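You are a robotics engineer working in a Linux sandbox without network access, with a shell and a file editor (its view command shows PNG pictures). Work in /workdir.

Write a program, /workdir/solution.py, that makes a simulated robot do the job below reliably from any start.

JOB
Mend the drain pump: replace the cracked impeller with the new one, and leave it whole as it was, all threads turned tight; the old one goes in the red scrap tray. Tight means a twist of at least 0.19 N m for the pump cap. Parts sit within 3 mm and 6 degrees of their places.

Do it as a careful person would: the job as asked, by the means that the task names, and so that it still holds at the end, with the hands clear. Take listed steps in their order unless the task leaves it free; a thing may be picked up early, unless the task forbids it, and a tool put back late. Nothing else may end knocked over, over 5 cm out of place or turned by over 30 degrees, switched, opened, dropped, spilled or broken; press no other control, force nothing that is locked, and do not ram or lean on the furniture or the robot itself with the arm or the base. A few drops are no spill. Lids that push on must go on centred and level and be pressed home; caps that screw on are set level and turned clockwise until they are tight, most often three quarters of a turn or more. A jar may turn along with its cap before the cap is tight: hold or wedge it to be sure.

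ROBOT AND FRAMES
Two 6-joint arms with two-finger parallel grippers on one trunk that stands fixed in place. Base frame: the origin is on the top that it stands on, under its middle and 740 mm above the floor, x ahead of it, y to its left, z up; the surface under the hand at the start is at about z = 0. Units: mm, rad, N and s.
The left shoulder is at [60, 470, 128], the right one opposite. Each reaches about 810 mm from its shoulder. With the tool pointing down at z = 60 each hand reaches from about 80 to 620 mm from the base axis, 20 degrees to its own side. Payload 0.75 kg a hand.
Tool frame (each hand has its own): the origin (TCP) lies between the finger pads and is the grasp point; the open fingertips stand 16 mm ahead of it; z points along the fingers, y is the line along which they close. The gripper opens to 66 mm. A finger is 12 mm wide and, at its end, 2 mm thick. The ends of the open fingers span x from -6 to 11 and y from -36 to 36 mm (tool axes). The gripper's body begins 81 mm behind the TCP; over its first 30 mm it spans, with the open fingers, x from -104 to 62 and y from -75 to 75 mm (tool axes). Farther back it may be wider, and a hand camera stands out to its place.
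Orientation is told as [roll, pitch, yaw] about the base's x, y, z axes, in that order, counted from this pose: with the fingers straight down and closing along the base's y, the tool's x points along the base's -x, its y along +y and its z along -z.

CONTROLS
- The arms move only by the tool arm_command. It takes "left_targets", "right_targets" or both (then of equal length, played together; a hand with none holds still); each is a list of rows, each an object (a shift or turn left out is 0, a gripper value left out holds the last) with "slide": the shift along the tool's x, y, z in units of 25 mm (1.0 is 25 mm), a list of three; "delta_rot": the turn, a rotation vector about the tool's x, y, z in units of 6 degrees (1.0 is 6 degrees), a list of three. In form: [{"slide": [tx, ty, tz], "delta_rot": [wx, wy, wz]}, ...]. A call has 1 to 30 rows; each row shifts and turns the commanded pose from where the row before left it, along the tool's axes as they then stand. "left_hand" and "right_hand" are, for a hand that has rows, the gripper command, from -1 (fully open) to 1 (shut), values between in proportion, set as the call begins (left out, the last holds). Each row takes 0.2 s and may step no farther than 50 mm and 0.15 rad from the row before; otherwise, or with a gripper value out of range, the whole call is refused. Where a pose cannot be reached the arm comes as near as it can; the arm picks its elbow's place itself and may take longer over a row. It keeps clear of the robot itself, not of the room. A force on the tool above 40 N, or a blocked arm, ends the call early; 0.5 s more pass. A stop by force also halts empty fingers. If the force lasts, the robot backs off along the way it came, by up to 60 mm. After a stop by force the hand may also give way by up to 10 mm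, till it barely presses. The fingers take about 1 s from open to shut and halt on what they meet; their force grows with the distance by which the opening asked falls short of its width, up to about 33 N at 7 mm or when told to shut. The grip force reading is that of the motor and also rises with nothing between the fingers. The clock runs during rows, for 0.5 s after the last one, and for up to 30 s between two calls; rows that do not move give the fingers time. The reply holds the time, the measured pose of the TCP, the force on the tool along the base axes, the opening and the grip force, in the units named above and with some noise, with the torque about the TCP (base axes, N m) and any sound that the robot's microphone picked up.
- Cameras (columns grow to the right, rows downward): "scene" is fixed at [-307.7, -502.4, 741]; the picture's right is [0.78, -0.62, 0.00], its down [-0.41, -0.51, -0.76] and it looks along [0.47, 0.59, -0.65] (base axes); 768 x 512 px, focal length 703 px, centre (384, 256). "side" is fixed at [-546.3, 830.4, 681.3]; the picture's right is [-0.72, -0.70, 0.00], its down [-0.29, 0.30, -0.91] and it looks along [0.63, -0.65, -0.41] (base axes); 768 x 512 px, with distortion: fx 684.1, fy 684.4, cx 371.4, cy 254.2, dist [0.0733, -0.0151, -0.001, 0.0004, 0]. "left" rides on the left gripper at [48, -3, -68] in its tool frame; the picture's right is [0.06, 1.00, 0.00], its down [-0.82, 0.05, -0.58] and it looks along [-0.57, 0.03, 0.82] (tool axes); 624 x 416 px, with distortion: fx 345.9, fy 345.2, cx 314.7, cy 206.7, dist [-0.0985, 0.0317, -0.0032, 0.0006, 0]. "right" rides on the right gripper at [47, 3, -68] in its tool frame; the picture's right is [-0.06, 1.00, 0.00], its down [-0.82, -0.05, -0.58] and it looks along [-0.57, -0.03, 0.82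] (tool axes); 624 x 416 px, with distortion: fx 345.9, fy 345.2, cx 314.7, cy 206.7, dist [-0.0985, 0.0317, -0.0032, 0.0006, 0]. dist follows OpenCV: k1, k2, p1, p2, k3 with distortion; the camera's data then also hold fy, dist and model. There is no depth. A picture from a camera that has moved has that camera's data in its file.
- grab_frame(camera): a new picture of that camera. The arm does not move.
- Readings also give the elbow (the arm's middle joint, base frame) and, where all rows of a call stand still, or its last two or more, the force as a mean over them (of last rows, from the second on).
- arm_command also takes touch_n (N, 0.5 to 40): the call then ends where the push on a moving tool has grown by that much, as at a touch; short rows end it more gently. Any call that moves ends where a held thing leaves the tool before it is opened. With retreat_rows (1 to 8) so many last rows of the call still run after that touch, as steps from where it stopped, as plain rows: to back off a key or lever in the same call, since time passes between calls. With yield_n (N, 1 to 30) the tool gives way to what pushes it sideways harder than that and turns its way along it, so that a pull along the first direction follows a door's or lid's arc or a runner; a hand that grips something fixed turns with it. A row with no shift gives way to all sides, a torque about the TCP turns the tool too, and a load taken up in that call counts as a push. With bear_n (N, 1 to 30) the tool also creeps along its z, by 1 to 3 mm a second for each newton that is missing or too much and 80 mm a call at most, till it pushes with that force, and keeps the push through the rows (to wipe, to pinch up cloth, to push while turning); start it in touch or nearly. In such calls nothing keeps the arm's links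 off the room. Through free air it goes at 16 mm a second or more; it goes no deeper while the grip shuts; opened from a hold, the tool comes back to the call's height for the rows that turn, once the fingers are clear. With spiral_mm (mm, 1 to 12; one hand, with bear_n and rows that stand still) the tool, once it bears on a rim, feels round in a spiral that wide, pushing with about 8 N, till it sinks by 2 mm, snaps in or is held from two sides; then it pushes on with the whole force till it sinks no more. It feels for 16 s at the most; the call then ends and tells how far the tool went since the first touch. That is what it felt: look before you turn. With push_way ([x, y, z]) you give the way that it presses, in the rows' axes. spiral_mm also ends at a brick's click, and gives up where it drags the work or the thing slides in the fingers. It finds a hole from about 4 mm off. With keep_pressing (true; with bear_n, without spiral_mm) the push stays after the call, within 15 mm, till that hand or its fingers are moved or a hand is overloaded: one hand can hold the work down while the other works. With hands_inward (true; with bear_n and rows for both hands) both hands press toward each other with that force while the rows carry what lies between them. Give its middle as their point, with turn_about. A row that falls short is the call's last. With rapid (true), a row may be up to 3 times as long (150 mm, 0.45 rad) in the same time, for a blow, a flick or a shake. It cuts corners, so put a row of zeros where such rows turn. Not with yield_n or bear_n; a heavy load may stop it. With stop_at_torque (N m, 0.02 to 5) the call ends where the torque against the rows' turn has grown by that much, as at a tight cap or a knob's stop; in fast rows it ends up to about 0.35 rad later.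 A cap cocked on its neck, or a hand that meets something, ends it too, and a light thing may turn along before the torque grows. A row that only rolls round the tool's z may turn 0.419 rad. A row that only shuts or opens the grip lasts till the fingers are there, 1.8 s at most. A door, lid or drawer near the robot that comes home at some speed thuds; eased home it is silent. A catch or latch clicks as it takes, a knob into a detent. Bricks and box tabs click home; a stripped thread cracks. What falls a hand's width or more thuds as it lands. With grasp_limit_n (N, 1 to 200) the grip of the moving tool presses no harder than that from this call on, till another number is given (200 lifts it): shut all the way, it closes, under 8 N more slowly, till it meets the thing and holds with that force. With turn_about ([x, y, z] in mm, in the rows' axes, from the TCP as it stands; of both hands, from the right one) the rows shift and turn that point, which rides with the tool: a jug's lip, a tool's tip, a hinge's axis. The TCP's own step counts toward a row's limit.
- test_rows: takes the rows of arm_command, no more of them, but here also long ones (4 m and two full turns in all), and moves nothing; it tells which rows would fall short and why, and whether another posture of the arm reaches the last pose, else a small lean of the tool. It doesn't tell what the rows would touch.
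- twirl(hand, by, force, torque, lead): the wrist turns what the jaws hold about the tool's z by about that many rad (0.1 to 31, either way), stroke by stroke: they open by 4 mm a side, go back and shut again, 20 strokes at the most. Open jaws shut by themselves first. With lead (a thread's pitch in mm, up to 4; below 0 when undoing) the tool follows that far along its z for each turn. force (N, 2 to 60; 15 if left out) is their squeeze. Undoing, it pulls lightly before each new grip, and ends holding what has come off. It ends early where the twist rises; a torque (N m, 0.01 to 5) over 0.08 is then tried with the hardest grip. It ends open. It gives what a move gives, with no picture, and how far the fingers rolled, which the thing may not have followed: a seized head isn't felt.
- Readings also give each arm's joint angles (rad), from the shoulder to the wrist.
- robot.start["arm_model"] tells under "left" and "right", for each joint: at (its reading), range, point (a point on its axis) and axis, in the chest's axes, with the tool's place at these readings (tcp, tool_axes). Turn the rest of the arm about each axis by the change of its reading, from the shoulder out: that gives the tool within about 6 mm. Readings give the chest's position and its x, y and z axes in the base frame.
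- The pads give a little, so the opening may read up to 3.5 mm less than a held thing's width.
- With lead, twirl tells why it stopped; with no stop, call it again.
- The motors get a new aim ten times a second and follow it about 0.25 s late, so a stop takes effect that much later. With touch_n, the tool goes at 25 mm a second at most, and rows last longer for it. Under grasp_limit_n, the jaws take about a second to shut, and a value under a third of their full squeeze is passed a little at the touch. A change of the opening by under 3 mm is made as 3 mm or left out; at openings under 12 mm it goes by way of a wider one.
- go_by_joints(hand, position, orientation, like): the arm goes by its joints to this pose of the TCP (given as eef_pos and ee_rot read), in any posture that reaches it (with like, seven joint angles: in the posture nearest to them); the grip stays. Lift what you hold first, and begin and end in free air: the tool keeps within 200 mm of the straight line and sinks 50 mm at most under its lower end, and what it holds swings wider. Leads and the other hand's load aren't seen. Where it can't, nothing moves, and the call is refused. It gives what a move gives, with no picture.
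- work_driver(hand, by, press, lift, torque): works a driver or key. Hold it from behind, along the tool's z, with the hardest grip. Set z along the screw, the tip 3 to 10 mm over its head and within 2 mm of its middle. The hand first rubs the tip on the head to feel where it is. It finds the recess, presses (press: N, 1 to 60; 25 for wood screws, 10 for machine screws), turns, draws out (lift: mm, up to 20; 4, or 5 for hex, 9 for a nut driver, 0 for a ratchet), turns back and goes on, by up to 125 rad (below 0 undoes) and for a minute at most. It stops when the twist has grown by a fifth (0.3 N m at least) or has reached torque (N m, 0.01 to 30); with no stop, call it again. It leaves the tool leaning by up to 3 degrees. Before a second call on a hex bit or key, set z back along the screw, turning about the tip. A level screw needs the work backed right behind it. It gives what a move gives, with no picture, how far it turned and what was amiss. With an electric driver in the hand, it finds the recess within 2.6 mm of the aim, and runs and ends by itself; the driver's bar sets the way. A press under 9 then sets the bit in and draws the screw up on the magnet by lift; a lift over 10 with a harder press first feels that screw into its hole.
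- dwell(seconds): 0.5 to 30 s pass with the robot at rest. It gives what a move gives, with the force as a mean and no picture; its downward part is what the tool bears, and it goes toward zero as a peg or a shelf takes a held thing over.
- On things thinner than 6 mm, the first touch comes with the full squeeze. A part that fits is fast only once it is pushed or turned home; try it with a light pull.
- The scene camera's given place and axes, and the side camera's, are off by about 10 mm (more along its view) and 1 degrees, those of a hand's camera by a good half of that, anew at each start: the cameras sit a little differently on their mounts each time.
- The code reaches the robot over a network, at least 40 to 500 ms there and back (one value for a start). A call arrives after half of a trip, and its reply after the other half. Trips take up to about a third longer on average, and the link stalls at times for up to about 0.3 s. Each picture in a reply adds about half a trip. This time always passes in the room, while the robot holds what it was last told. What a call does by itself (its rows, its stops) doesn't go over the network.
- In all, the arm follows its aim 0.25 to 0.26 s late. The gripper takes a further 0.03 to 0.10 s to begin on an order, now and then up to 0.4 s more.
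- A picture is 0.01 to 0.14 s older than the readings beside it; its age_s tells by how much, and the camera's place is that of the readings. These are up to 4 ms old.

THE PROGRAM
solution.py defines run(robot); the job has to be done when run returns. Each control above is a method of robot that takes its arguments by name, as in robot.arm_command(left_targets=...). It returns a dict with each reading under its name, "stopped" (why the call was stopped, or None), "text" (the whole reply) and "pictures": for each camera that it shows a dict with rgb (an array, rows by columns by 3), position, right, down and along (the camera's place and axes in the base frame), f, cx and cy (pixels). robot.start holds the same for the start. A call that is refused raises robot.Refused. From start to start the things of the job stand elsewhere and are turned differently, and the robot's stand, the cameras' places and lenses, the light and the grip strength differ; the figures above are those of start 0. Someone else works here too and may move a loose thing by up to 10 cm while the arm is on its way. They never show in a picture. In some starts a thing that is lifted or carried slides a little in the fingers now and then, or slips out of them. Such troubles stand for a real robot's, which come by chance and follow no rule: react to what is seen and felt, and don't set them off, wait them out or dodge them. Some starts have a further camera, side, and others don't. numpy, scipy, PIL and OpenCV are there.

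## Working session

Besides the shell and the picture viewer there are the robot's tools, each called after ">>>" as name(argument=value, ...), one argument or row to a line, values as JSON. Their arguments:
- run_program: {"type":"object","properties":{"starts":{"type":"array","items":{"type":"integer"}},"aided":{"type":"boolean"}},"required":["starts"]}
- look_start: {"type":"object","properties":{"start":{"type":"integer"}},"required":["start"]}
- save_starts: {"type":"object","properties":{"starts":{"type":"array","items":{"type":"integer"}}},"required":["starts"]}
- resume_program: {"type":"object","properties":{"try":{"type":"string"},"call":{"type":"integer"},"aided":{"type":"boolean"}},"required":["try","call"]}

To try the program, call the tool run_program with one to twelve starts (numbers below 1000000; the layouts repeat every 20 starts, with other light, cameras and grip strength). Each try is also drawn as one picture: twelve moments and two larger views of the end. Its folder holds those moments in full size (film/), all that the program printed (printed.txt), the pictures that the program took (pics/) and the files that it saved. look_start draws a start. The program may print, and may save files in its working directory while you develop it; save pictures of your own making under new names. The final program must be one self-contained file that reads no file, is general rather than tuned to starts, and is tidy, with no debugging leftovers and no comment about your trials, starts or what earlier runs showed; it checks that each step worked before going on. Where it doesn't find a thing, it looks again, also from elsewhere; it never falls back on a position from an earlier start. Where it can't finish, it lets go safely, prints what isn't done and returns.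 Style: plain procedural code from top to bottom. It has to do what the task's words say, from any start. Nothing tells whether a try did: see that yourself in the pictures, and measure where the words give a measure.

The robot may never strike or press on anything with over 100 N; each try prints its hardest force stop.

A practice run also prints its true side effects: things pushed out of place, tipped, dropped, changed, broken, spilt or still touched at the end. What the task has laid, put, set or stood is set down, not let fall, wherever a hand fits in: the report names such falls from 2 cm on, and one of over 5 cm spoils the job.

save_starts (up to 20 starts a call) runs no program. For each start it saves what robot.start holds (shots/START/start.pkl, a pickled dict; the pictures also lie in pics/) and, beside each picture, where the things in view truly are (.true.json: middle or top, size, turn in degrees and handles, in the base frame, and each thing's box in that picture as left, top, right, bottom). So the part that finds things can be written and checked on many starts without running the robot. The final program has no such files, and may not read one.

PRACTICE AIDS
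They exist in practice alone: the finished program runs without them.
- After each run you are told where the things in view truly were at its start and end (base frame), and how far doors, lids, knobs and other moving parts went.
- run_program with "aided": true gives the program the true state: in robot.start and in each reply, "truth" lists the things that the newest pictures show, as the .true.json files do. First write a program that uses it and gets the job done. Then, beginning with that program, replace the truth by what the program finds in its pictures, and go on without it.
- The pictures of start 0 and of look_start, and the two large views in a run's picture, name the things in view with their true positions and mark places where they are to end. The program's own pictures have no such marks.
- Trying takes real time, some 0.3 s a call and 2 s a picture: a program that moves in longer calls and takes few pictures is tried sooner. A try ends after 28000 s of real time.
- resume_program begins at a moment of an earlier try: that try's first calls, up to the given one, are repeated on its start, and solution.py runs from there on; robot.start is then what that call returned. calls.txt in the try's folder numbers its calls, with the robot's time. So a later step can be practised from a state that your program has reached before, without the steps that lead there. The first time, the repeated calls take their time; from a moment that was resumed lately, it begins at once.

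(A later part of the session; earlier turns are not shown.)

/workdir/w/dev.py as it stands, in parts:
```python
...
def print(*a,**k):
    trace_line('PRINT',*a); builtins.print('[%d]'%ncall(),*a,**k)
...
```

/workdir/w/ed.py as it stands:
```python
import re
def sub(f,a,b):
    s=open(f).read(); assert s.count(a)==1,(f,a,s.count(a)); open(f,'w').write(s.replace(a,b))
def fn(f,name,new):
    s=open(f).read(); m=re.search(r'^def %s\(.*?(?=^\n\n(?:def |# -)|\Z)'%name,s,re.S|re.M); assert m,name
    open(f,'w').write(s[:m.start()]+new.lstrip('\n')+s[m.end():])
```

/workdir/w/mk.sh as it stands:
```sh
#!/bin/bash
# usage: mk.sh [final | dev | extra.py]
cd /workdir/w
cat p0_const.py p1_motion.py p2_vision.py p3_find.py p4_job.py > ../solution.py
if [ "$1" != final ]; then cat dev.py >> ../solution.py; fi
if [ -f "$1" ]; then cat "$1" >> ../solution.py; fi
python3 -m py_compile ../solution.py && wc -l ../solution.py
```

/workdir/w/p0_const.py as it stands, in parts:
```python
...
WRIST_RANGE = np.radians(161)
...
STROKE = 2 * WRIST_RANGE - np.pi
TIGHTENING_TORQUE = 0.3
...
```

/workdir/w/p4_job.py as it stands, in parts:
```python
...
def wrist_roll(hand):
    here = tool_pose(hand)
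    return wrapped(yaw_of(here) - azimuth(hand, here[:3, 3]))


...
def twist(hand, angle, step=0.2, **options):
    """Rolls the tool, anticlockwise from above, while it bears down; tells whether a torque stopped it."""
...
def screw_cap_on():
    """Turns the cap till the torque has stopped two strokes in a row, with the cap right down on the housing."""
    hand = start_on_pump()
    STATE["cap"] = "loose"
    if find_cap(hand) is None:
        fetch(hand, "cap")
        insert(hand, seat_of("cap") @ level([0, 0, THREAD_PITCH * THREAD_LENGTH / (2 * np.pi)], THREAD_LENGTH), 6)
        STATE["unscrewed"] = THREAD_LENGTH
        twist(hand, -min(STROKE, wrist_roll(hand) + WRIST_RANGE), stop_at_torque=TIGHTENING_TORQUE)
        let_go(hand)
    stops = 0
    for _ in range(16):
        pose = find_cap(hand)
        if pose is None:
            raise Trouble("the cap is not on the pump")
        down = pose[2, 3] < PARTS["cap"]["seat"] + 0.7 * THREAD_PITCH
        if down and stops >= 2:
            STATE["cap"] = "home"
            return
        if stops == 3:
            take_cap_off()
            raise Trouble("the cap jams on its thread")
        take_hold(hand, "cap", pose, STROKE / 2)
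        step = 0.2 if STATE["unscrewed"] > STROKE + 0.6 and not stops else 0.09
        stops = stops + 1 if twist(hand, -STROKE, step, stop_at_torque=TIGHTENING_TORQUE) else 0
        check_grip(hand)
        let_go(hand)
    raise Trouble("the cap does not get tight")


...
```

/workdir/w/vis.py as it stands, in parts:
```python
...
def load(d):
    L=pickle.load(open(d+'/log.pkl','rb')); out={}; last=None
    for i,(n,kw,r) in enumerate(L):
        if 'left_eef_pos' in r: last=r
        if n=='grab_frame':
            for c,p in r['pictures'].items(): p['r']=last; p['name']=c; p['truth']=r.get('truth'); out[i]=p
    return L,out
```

>>> run_program(
  starts=[50,51,52,53,54,55,56,57,58,59],
)

```text
start 50: the program ran to its end; ended at 718 s after 458 calls; force stops 0; side effects: none; picture: runs/038_start50/film.png
truly, at the start (base frame, mm): drain pump middle [245.0, 39.0, 54.0], turned -122.0 degrees; new impeller middle [198.0, 253.0, 17.0], turned -92.0 degrees; pump cap middle [245.0, 39.0, 115.0], turned -122.0 degrees; pump scrap top [266.0, -224.0, 4.0], turned -72.0 degrees; pump leaflet middle [524.0, -64.0, 133.0], turned -86.0 degrees; red scrap tray middle [266.0, -224.0, 6.0], turned -72.0 degrees; green spares tray middle [241.0, 296.0, 6.0], turned -92.0 degrees
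truly, at the end (base frame, mm): drain pump middle [245.0, 38.0, 54.0], turned -122.0 degrees; new impeller middle [245.0, 39.0, 73.0], turned -34.0 degrees; pump cap middle [245.0, 38.0, 115.0], turned -122.0 degrees; cracked impeller middle [263.0, -224.0, 17.0], turned -131.0 degrees; pump scrap top [266.0, -224.0, 4.0], turned -72.0 degrees; green spares tray middle [241.0, 296.0, 6.0], turned -92.0 degrees; red scrap tray middle [266.0, -224.0, 6.0], turned -72.0 degrees; blue tape gun middle [61.0, 744.0, 29.0], turned 10.0 degrees; pump leaflet middle [524.0, -64.0, 133.0], turned -86.0 degrees
The pump is mended.

start 51: the program ran to its end; ended at 812 s after 484 calls; force stops 0; side effects: none; picture: runs/038_start51/film.png
truly, at the start (base frame, mm): drain pump middle [247.0, 6.0, 54.0], turned -147.0 degrees; new impeller middle [230.0, 235.0, 17.0], turned -102.0 degrees; pump cap middle [247.0, 6.0, 115.0], turned -147.0 degrees; pump scrap top [306.0, -264.0, 4.0], turned -76.0 degrees; red scrap tray middle [306.0, -264.0, 6.0], turned -76.0 degrees; pump leaflet middle [555.0, -104.0, 133.0], turned -89.0 degrees; green spares tray middle [280.0, 270.0, 6.0], turned -102.0 degrees
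truly, at the end (base frame, mm): drain pump middle [248.0, 6.0, 54.0], turned -147.0 degrees; new impeller middle [248.0, 6.0, 73.0], turned -144.0 degrees; pump cap middle [248.0, 6.0, 115.0], turned -148.0 degrees; cracked impeller middle [305.0, -266.0, 17.0], turned -143.0 degrees; pump scrap top [306.0, -264.0, 4.0], turned -76.0 degrees; green spares tray middle [280.0, 270.0, 6.0], turned -102.0 degrees; red scrap tray middle [306.0, -264.0, 6.0], turned -76.0 degrees; blue tape gun middle [111.0, 694.0, 29.0], turned 10.0 degrees; pump leaflet middle [555.0, -104.0, 133.0], turned -89.0 degrees
The pump is mended.

start 52: the program ran to its end; ended at 1000 s after 542 calls; force stops 0; side effects: none; picture: runs/038_start52/film.png
truly, at the start (base frame, mm): drain pump middle [359.0, 14.0, 54.0], turned -95.0 degrees; new impeller middle [208.0, 279.0, 17.0], turned -122.0 degrees; pump cap middle [359.0, 14.0, 115.0], turned -95.0 degrees; pump scrap top [314.0, -233.0, 4.0], turned -90.0 degrees; red scrap tray middle [314.0, -233.0, 6.0], turned -90.0 degrees; pump leaflet middle [542.0, 40.0, 133.0], turned -90.0 degrees; green spares tray middle [268.0, 294.0, 6.0], turned -122.0 degrees
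truly, at the end (base frame, mm): drain pump middle [359.0, 14.0, 54.0], turned -95.0 degrees; new impeller middle [358.0, 13.0, 73.0], turned 175.0 degrees; pump cap middle [359.0, 14.0, 115.0], turned -158.0 degrees; cracked impeller middle [311.0, -232.0, 17.0], turned -130.0 degrees; pump scrap top [314.0, -233.0, 4.0], turned -90.0 degrees; green spares tray middle [268.0, 294.0, 6.0], turned -122.0 degrees; red scrap tray middle [314.0, -233.0, 6.0], turned -90.0 degrees; blue tape gun middle [61.0, 744.0, 29.0], turned 10.0 degrees
put strainer in: the fingers missed the strainer
The pump is mended.

start 53: the program ran to its end; ended at 768 s after 471 calls; force stops 0; side effects: none; picture: runs/038_start53/film.png
truly, at the start (base frame, mm): drain pump middle [302.0, 57.0, 54.0], turned -101.0 degrees; new impeller middle [299.0, 258.0, 17.0], turned -77.0 degrees; pump cap middle [302.0, 57.0, 115.0], turned -101.0 degrees; pump scrap top [340.0, -225.0, 4.0], turned -74.0 degrees; green spares tray middle [330.0, 311.0, 6.0], turned -77.0 degrees; red scrap tray middle [340.0, -225.0, 6.0], turned -74.0 degrees; pump leaflet middle [631.0, 113.0, 133.0], turned -89.0 degrees
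truly, at the end (base frame, mm): drain pump middle [302.0, 57.0, 54.0], turned -101.0 degrees; new impeller middle [302.0, 57.0, 73.0], turned -101.0 degrees; pump cap middle [302.0, 57.0, 115.0], turned -99.0 degrees; cracked impeller middle [339.0, -222.0, 17.0], turned -139.0 degrees; pump scrap top [340.0, -225.0, 4.0], turned -74.0 degrees; green spares tray middle [330.0, 311.0, 6.0], turned -77.0 degrees; red scrap tray middle [340.0, -225.0, 6.0], turned -74.0 degrees; blue tape gun middle [161.0, 744.0, 29.0], turned 10.0 degrees
The pump is mended.

start 54: the program ran to its end; ended at 767 s after 476 calls; force stops 0; side effects: none; picture: runs/038_start54/film.png
truly, at the start (base frame, mm): drain pump middle [211.0, 38.0, 54.0], turned -55.0 degrees; new impeller middle [192.0, 230.0, 17.0], turned -90.0 degrees; pump cap middle [211.0, 38.0, 115.0], turned -55.0 degrees; pump scrap top [300.0, -208.0, 4.0], turned -90.0 degrees; pump leaflet middle [516.0, 5.0, 133.0], turned -86.0 degrees; green spares tray middle [234.0, 275.0, 6.0], turned -90.0 degrees; red scrap tray middle [300.0, -208.0, 6.0], turned -90.0 degrees
truly, at the end (base frame, mm): drain pump middle [211.0, 38.0, 54.0], turned -55.0 degrees; new impeller middle [211.0, 39.0, 73.0], turned -53.0 degrees; pump cap middle [211.0, 38.0, 115.0], turned -121.0 degrees; cracked impeller middle [302.0, -211.0, 17.0], turned -46.0 degrees; pump scrap top [300.0, -208.0, 4.0], turned -90.0 degrees; green spares tray middle [234.0, 275.0, 6.0], turned -90.0 degrees; red scrap tray middle [300.0, -208.0, 6.0], turned -90.0 degrees; blue tape gun middle [61.0, 744.0, 29.0], turned 10.0 degrees
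put strainer in: the strainer has slid in the fingers
The pump is mended.

start 55: the program ran to its end; ended at 828 s after 537 calls; force stops 0; side effects: none; picture: runs/038_start55/film.png
truly, at the start (base frame, mm): drain pump middle [391.0, -13.0, 54.0], turned -100.0 degrees; new impeller middle [266.0, 242.0, 17.0], turned -102.0 degrees; pump cap middle [391.0, -13.0, 115.0], turned -100.0 degrees; pump scrap top [323.0, -287.0, 4.0], turned -98.0 degrees; red scrap tray middle [323.0, -287.0, 6.0], turned -98.0 degrees; green spares tray middle [316.0, 278.0, 6.0], turned -102.0 degrees; pump leaflet middle [600.0, -71.0, 133.0], turned -90.0 degrees
truly, at the end (base frame, mm): drain pump middle [392.0, -16.0, 54.0], turned -98.0 degrees; new impeller middle [392.0, -16.0, 73.0], turned 171.0 degrees; pump cap middle [392.0, -16.0, 115.0], turned -99.0 degrees; cracked impeller middle [324.0, -290.0, 17.0], turned -146.0 degrees; pump scrap top [323.0, -287.0, 4.0], turned -98.0 degrees; red scrap tray middle [323.0, -287.0, 6.0], turned -98.0 degrees; green spares tray middle [316.0, 278.0, 6.0], turned -102.0 degrees; blue tape gun middle [111.0, 694.0, 29.0], turned 10.0 degrees
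take cap off: the left arm was stopped: stopped in row 17 (left hand): the held thing left the tool; the commanded pose is now the measured one
The pump is mended.

start 56: the program ran to its end; ended at 708 s after 453 calls; force stops 0; side effects: none; picture: runs/038_start56/film.png
truly, at the start (base frame, mm): drain pump middle [251.0, 26.0, 54.0], turned -109.0 degrees; new impeller middle [178.0, 279.0, 17.0], turned -105.0 degrees; pump cap middle [251.0, 26.0, 115.0], turned -109.0 degrees; pump scrap top [294.0, -230.0, 4.0], turned -92.0 degrees; pump leaflet middle [488.0, 115.0, 133.0], turned -88.0 degrees; green spares tray middle [231.0, 311.0, 6.0], turned -105.0 degrees; red scrap tray middle [294.0, -230.0, 6.0], turned -92.0 degrees
truly, at the end (base frame, mm): drain pump middle [251.0, 26.0, 54.0], turned -109.0 degrees; new impeller middle [251.0, 26.0, 73.0], turned 160.0 degrees; pump cap middle [251.0, 26.0, 115.0], turned -108.0 degrees; cracked impeller middle [291.0, -227.0, 17.0], turned -132.0 degrees; pump scrap top [294.0, -230.0, 4.0], turned -92.0 degrees; green spares tray middle [231.0, 311.0, 6.0], turned -105.0 degrees; red scrap tray middle [294.0, -230.0, 6.0], turned -92.0 degrees; pump leaflet middle [488.0, 115.0, 133.0], turned -88.0 degrees; blue tape gun middle [61.0, 744.0, 29.0], turned 10.0 degrees
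take strainer out: the left arm was stopped: stopped in row 5 (left hand): the held thing left the tool; the commanded pose is now the measured one
The pump is mended.

start 57: the program ran to its end; ended at 818 s after 566 calls; force stops 0; side effects: none; picture: runs/038_start57/film.png
truly, at the start (base frame, mm): drain pump middle [315.0, -18.0, 54.0], turned -100.0 degrees; new impeller middle [256.0, 175.0, 17.0], turned -86.0 degrees; pump cap middle [315.0, -18.0, 115.0], turned -100.0 degrees; pump scrap top [362.0, -294.0, 4.0], turned -81.0 degrees; pump leaflet middle [526.0, 54.0, 133.0], turned -88.0 degrees; green spares tray middle [295.0, 223.0, 6.0], turned -86.0 degrees; red scrap tray middle [362.0, -294.0, 6.0], turned -81.0 degrees
truly, at the end (base frame, mm): drain pump middle [315.0, -18.0, 54.0], turned -99.0 degrees; new impeller middle [315.0, -18.0, 73.0], turned -100.0 degrees; pump cap middle [315.0, -18.0, 115.0], turned -97.0 degrees; cracked impeller middle [364.0, -297.0, 17.0], turned -151.0 degrees; pump scrap top [362.0, -294.0, 4.0], turned -81.0 degrees; red scrap tray middle [362.0, -294.0, 6.0], turned -81.0 degrees; green spares tray middle [295.0, 223.0, 6.0], turned -86.0 degrees
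take cap off: the cap does not sit right in the fingers
screw cap on: the cap does not sit right in the fingers
The pump is mended.

start 58: the program ran to its end; ended at 708 s after 459 calls; force stops 0; side effects: none; picture: runs/038_start58/film.png
truly, at the start (base frame, mm): drain pump middle [206.0, -10.0, 54.0], turned -47.0 degrees; new impeller middle [215.0, 183.0, 17.0], turned -75.0 degrees; pump cap middle [206.0, -10.0, 115.0], turned -47.0 degrees; pump scrap top [265.0, -279.0, 4.0], turned -85.0 degrees; pump leaflet middle [520.0, -17.0, 133.0], turned -92.0 degrees; red scrap tray middle [265.0, -279.0, 6.0], turned -85.0 degrees; green spares tray middle [244.0, 238.0, 6.0], turned -75.0 degrees
truly, at the end (base frame, mm): drain pump middle [206.0, -10.0, 54.0], turned -47.0 degrees; new impeller middle [206.0, -10.0, 73.0], turned -47.0 degrees; pump cap middle [206.0, -10.0, 115.0], turned -47.0 degrees; cracked impeller middle [264.0, -274.0, 17.0], turned -49.0 degrees; pump scrap top [265.0, -279.0, 4.0], turned -85.0 degrees; red scrap tray middle [265.0, -279.0, 6.0], turned -85.0 degrees; green spares tray middle [244.0, 238.0, 6.0], turned -75.0 degrees; blue tape gun middle [61.0, 694.0, 29.0], turned 10.0 degrees
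put strainer in: the fingers missed the strainer
The pump is mended.

start 59: the program ran to its end; ended at 733 s after 453 calls; force stops 0; side effects: none; picture: runs/038_start59/film.png
truly, at the start (base frame, mm): drain pump middle [190.0, 3.0, 54.0], turned -127.0 degrees; new impeller middle [266.0, 218.0, 17.0], turned -82.0 degrees; pump cap middle [190.0, 3.0, 115.0], turned -127.0 degrees; pump scrap top [328.0, -263.0, 4.0], turned -90.0 degrees; red scrap tray middle [328.0, -263.0, 6.0], turned -90.0 degrees; green spares tray middle [302.0, 268.0, 6.0], turned -82.0 degrees; pump leaflet middle [549.0, -69.0, 133.0], turned -95.0 degrees
truly, at the end (base frame, mm): drain pump middle [190.0, 3.0, 54.0], turned -127.0 degrees; new impeller middle [190.0, 3.0, 73.0], turned -126.0 degrees; pump cap middle [190.0, 3.0, 115.0], turned -127.0 degrees; cracked impeller middle [327.0, -264.0, 17.0], turned -143.0 degrees; pump scrap top [328.0, -263.0, 4.0], turned -90.0 degrees; green spares tray middle [302.0, 268.0, 6.0], turned -82.0 degrees; red scrap tray middle [328.0, -263.0, 6.0], turned -90.0 degrees; blue tape gun middle [111.0, 694.0, 29.0], turned 10.0 degrees; pump leaflet middle [549.0, -69.0, 133.0], turned -95.0 degrees
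The pump is mended.
```

```bash
cd /workdir; cat > w/d24.py <<'E'
import pickle,glob,numpy as np,os,sys
np.set_printoptions(precision=1,suppress=True,linewidth=200)
def T(r,n):
    for o in r.get('truth') or []:
        if o['name']==n: return o
for d in sorted(sum([glob.glob('runs/%s_*'%a) for a in sys.argv[1:]],[])):
    L=pickle.load(open(d+'/log.pkl','rb')); y0=T(L[0][2],'pump cap')['yaw']-T(L[0][2],'drain pump')['yaw'] if T(L[0][2],'pump cap') else 0
    idx=[i for i,e in enumerate(L) if e[1].get('bear_n')==6]
    if not idx: continue
    i=idx[-1]; s=''
    for j in (i-1,i,i+1):
        r=L[j][2]; c,p=T(r,'pump cap'),T(r,'drain pump')
        if c and p: s+=' | d%s z%.0f t%s y%.0f'%(np.array(c['centre'][:2])-p['centre'][:2],c['centre'][2],c.get('tilt',0),(c['yaw']-p['yaw'])%360)
    last=[e[2] for e in L if T(e[2],'pump cap') and T(e[2],'drain pump')][-1]
    print(d[5:],'end %4.0f'%((T(last,'pump cap')['yaw']-T(last,'drain pump')['yaw']-y0+180)%360-180),s, L[i][2]['left_wrist_force'])
E
python3 w/d24.py 020 021 029 030 031 036
```

```text
020_start10 end   -2  | d[0. 0.] z123 t0 y175 | d[0. 0.] z123 t0 y175 | d[0. 0.] z122 t0 y75 [0.5, -0.6, 9.0]
020_start12 end    0  | d[0. 0.] z123 t0 y175 | d[0. 0.] z123 t0 y175 | d[0. 0.] z122 t0 y57 [6.1, -10.1, 11.1]
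020_start17 end   -1  | d[0. 0.] z123 t0 y175 | d[0. 0.] z123 t0 y175 | d[0. 0.] z122 t0 y72 [1.9, -1.5, 7.9]
020_start6 end   -2  | d[0. 0.] z123 t0 y175 | d[0. 0.] z123 t0 y175 | d[0. 0.] z122 t0 y61 [-0.3, 1.4, 7.2]
020_start8 end    0  | d[0. 0.] z124 t2 y175 | d[0. 0.] z123 t0 y175 | d[0. 0.] z122 t0 y78 [2.0, -6.0, 11.0]
020_start9 end    1  | d[0. 0.] z124 t1 y177 | d[0. 0.] z123 t0 y177 | d[0. 0.] z121 t0 y36 [0.9, -7.5, 10.2]
021_start11 end   -5  | d[0. 0.] z123 t0 y176 | d[0. 0.] z123 t0 y176 | d[-1.  0.] z122 t0 y98 [1.4, -3.5, 8.2]
021_start13 end   -1  | d[0. 0.] z123 t0 y175 | d[0. 0.] z123 t0 y175 | d[0. 0.] z122 t0 y61 [2.7, -3.5, 9.6]
021_start14 end    1  | d[0. 0.] z123 t0 y176 | d[0. 0.] z123 t0 y176 | d[0. 0.] z121 t0 y35 [0.9, -2.2, 7.1]
021_start16 end   -2  | d[0. 0.] z123 t0 y175 | d[0. 0.] z123 t0 y175 | d[0. 0.] z122 t0 y63 [2.1, -4.4, 7.1]
021_start18 end  -21  | d[0. 0.] z123 t0 y175 | d[ 1. -1.] z123 t0 y175 | d[0. 0.] z121 t0 y34 [2.9, -7.3, 10.0]
021_start19 end    0  | d[0. 0.] z123 t0 y175 | d[0. 0.] z123 t0 y175 | d[0. 0.] z122 t0 y72 [2.6, -9.0, 9.3]
021_start35 end    0  | d[0. 0.] z123 t0 y174 | d[0. 0.] z123 t0 y174 | d[0. 0.] z121 t0 y40 [8.1, -9.2, 8.4]
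021_start37 end    0  | d[0. 0.] z123 t0 y176 | d[0. 0.] z123 t0 y176 | d[0. 0.] z122 t0 y57 [5.3, -10.4, 11.4]
029_start20 end   -3  | d[0. 0.] z123 t0 y176 | d[0. 0.] z123 t0 y176 | d[0. 0.] z121 t0 y34 [2.5, -4.2, 10.2]
029_start22 end   -6  | d[-1.  0.] z124 t0 y174 | d[0. 0.] z123 t0 y174 | d[0. 0.] z121 t0 y33 [1.1, -3.2, 10.2]
029_start25 end   -4  | d[-1.  0.] z123 t1 y176 | d[0. 0.] z123 t0 y177 | d[0. 0.] z122 t0 y56 [4.6, -4.9, 5.1]
029_start26 end   -5  | d[0. 0.] z123 t0 y175 | d[0. 0.] z123 t0 y175 | d[0. 0.] z122 t0 y62 [-0.8, -2.9, 8.0]
029_start29 end   -5  | d[0. 0.] z123 t0 y176 | d[0. 0.] z123 t0 y176 | d[0. 0.] z121 t0 y34 [2.7, -8.4, 8.2]
029_start38 end   -6  | d[0. 0.] z123 t1 y175 | d[0. 0.] z123 t0 y175 | d[0. 0.] z121 t0 y34 [-0.4, 2.3, 8.7]
030_start27 end    0  | d[0. 0.] z123 t0 y180 | d[0. 0.] z123 t0 y180 | d[0. 0.] z121 t0 y39 [3.9, -8.2, 7.6]
030_start30 end    0  | d[0. 0.] z123 t0 y180 | d[0. 0.] z123 t0 y180 | d[0. 0.] z122 t0 y75 [2.0, -4.8, 7.2]
031_start32 end    1  | d[0. 0.] z123 t0 y181 | d[0. 0.] z123 t0 y181 | d[0. 0.] z121 t0 y58 [6.2, -10.1, 10.6]
031_start34 end   -1  | d[0. 0.] z123 t0 y180 | d[0. 0.] z123 t0 y180 | d[0. 0.] z121 t0 y39 [0.9, 0.2, 6.1]
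031_start39 end    1  | d[0. 1.] z124 t0 y180 | d[0. 0.] z123 t0 y180 | d[0. 0.] z122 t0 y73 [3.4, -7.4, 8.2]
036_start112 end  -50  | d[ 0. -1.] z124 t2 y181 | d[ 0. -1.] z124 t2 y181 | d[0. 0.] z122 t0 y58 [6.6, -10.8, 9.3]
036_start121 end    1  | d[0. 0.] z123 t0 y180 | d[0. 0.] z123 t0 y180 | d[0. 0.] z122 t0 y68 [2.1, -4.5, 7.9]
036_start130 end  -15  | d[0. 0.] z123 t0 y180 | d[0. 0.] z123 t1 y180 | d[0. 0.] z122 t0 y75 [4.6, -6.2, 9.4]
036_start147 end    0  | d[0. 0.] z123 t0 y180 | d[0. 0.] z123 t0 y180 | d[0. 0.] z121 t0 y39 [3.8, -6.9, 8.6]
036_start149 end    1  | d[ 0. -1.] z124 t0 y181 | d[0. 0.] z123 t0 y181 | d[0. 0.] z121 t0 y40 [0.7, 0.0, 8.7]
036_start45 end    1  | d[-1.  1.] z124 t1 y181 | d[0. 0.] z123 t0 y181 | d[0. 0.] z121 t0 y55 [1.3, -0.9, 7.9]
```

```bash
cd /workdir/w; python3 - <<'E'
from ed import *
sub('p4_job.py','''        twist(hand, -min(STROKE, wrist_roll(hand) + WRIST_RANGE), stop_at_torque=TIGHTENING_TORQUE)
''','')
E
./mk.sh dev
```

```text
1425 ../solution.py
```

>>> run_program(
  starts=[52,54,57,58,112],
  aided=true,
)

```text
start 52: the program ran to its end; ended at 1008 s after 544 calls; force stops 0; side effects: none; picture: runs/039_start52/film.png
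truly, at the start (base frame, mm): drain pump middle [359.0, 14.0, 54.0], turned -95.0 degrees; new impeller middle [208.0, 279.0, 17.0], turned -122.0 degrees; pump cap middle [359.0, 14.0, 115.0], turned -95.0 degrees; pump scrap top [314.0, -233.0, 4.0], turned -90.0 degrees; red scrap tray middle [314.0, -233.0, 6.0], turned -90.0 degrees; pump leaflet middle [542.0, 40.0, 133.0], turned -90.0 degrees; green spares tray middle [268.0, 294.0, 6.0], turned -122.0 degrees
truly, at the end (base frame, mm): drain pump middle [359.0, 14.0, 54.0], turned -95.0 degrees; new impeller middle [358.0, 14.0, 73.0], turned 175.0 degrees; pump cap middle [359.0, 14.0, 115.0], turned -94.0 degrees; cracked impeller middle [311.0, -231.0, 17.0], turned -136.0 degrees; pump scrap top [314.0, -233.0, 4.0], turned -90.0 degrees; green spares tray middle [268.0, 294.0, 6.0], turned -122.0 degrees; red scrap tray middle [314.0, -233.0, 6.0], turned -90.0 degrees; blue tape gun middle [61.0, 744.0, 29.0], turned 10.0 degrees
[363] screw cap on: the cap has slid in the fingers
[544] The pump is mended.

start 54: the program ran to its end; ended at 719 s after 452 calls; force stops 0; side effects: none; picture: runs/039_start54/film.png
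truly, at the start (base frame, mm): drain pump middle [211.0, 38.0, 54.0], turned -55.0 degrees; new impeller middle [192.0, 230.0, 17.0], turned -90.0 degrees; pump cap middle [211.0, 38.0, 115.0], turned -55.0 degrees; pump scrap top [300.0, -208.0, 4.0], turned -90.0 degrees; pump leaflet middle [516.0, 5.0, 133.0], turned -86.0 degrees; green spares tray middle [234.0, 275.0, 6.0], turned -90.0 degrees; red scrap tray middle [300.0, -208.0, 6.0], turned -90.0 degrees
truly, at the end (base frame, mm): drain pump middle [211.0, 38.0, 54.0], turned -55.0 degrees; new impeller middle [212.0, 38.0, 73.0], turned -53.0 degrees; pump cap middle [211.0, 38.0, 115.0], turned -54.0 degrees; cracked impeller middle [302.0, -211.0, 17.0], turned -45.0 degrees; pump scrap top [300.0, -208.0, 4.0], turned -90.0 degrees; green spares tray middle [234.0, 275.0, 6.0], turned -90.0 degrees; red scrap tray middle [300.0, -208.0, 6.0], turned -90.0 degrees; blue tape gun middle [61.0, 744.0, 29.0], turned 10.0 degrees
[452] The pump is mended.

start 57: the program ran to its end; ended at 731 s after 506 calls; force stops 0; side effects: none; picture: runs/039_start57/film.png
truly, at the start (base frame, mm): drain pump middle [315.0, -18.0, 54.0], turned -100.0 degrees; new impeller middle [256.0, 175.0, 17.0], turned -86.0 degrees; pump cap middle [315.0, -18.0, 115.0], turned -100.0 degrees; pump scrap top [362.0, -294.0, 4.0], turned -81.0 degrees; pump leaflet middle [526.0, 54.0, 133.0], turned -88.0 degrees; green spares tray middle [295.0, 223.0, 6.0], turned -86.0 degrees; red scrap tray middle [362.0, -294.0, 6.0], turned -81.0 degrees
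truly, at the end (base frame, mm): drain pump middle [315.0, -18.0, 54.0], turned -100.0 degrees; new impeller middle [315.0, -18.0, 73.0], turned -100.0 degrees; pump cap middle [315.0, -18.0, 115.0], turned -115.0 degrees; cracked impeller middle [365.0, -299.0, 17.0], turned -149.0 degrees; pump scrap top [362.0, -294.0, 4.0], turned -81.0 degrees; red scrap tray middle [362.0, -294.0, 6.0], turned -81.0 degrees; green spares tray middle [295.0, 223.0, 6.0], turned -86.0 degrees
[506] The pump is mended.

start 58: the program ran to its end; ended at 704 s after 460 calls; force stops 0; side effects: none; picture: runs/039_start58/film.png
truly, at the start (base frame, mm): drain pump middle [206.0, -10.0, 54.0], turned -47.0 degrees; new impeller middle [215.0, 183.0, 17.0], turned -75.0 degrees; pump cap middle [206.0, -10.0, 115.0], turned -47.0 degrees; pump scrap top [265.0, -279.0, 4.0], turned -85.0 degrees; pump leaflet middle [520.0, -17.0, 133.0], turned -92.0 degrees; red scrap tray middle [265.0, -279.0, 6.0], turned -85.0 degrees; green spares tray middle [244.0, 238.0, 6.0], turned -75.0 degrees
truly, at the end (base frame, mm): drain pump middle [206.0, -10.0, 54.0], turned -47.0 degrees; new impeller middle [206.0, -10.0, 73.0], turned -47.0 degrees; pump cap middle [206.0, -10.0, 115.0], turned -46.0 degrees; cracked impeller middle [264.0, -276.0, 17.0], turned -55.0 degrees; pump scrap top [265.0, -279.0, 4.0], turned -85.0 degrees; red scrap tray middle [265.0, -279.0, 6.0], turned -85.0 degrees; green spares tray middle [244.0, 238.0, 6.0], turned -75.0 degrees; blue tape gun middle [61.0, 694.0, 29.0], turned 10.0 degrees
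[460] The pump is mended.

start 112: the program ran to its end; ended at 815 s after 538 calls; force stops 0; side effects: none; picture: runs/039_start112/film.png
truly, at the start (base frame, mm): drain pump middle [359.0, 14.0, 54.0], turned -95.0 degrees; new impeller middle [209.0, 279.0, 17.0], turned -122.0 degrees; pump cap middle [359.0, 14.0, 115.0], turned -95.0 degrees; pump scrap top [314.0, -234.0, 4.0], turned -90.0 degrees; red scrap tray middle [314.0, -234.0, 6.0], turned -90.0 degrees; pump leaflet middle [542.0, 40.0, 133.0], turned -90.0 degrees; green spares tray middle [268.0, 294.0, 6.0], turned -122.0 degrees
truly, at the end (base frame, mm): drain pump middle [358.0, 13.0, 54.0], turned -95.0 degrees; pump cap middle [358.0, 13.0, 115.0], turned -95.0 degrees; cracked impeller middle [311.0, -233.0, 17.0], turned -137.0 degrees; pump scrap top [314.0, -234.0, 4.0], turned -90.0 degrees; green spares tray middle [268.0, 294.0, 6.0], turned -122.0 degrees; red scrap tray middle [314.0, -234.0, 6.0], turned -90.0 degrees; blue tape gun middle [61.0, 744.0, 29.0], turned 10.0 degrees
[538] The pump is mended.
```

```bash
cd /workdir/w; ./mk.sh final; wc -l ../solution.py; ls ../runs | tail -20; cat ../runs/038_start57/printed.txt | head -60
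```

```text
1320 ../solution.py
1320 ../solution.py
036_start45
037_start126
037_start132
037_start133
037_start144
038_start50
038_start51
038_start52
038_start53
038_start54
038_start55
038_start56
038_start57
038_start58
038_start59
039_start112
039_start52
039_start54
039_start57
039_start58
take cap off: the cap does not sit right in the fingers
screw cap on: the cap does not sit right in the fingers
The pump is mended.
```

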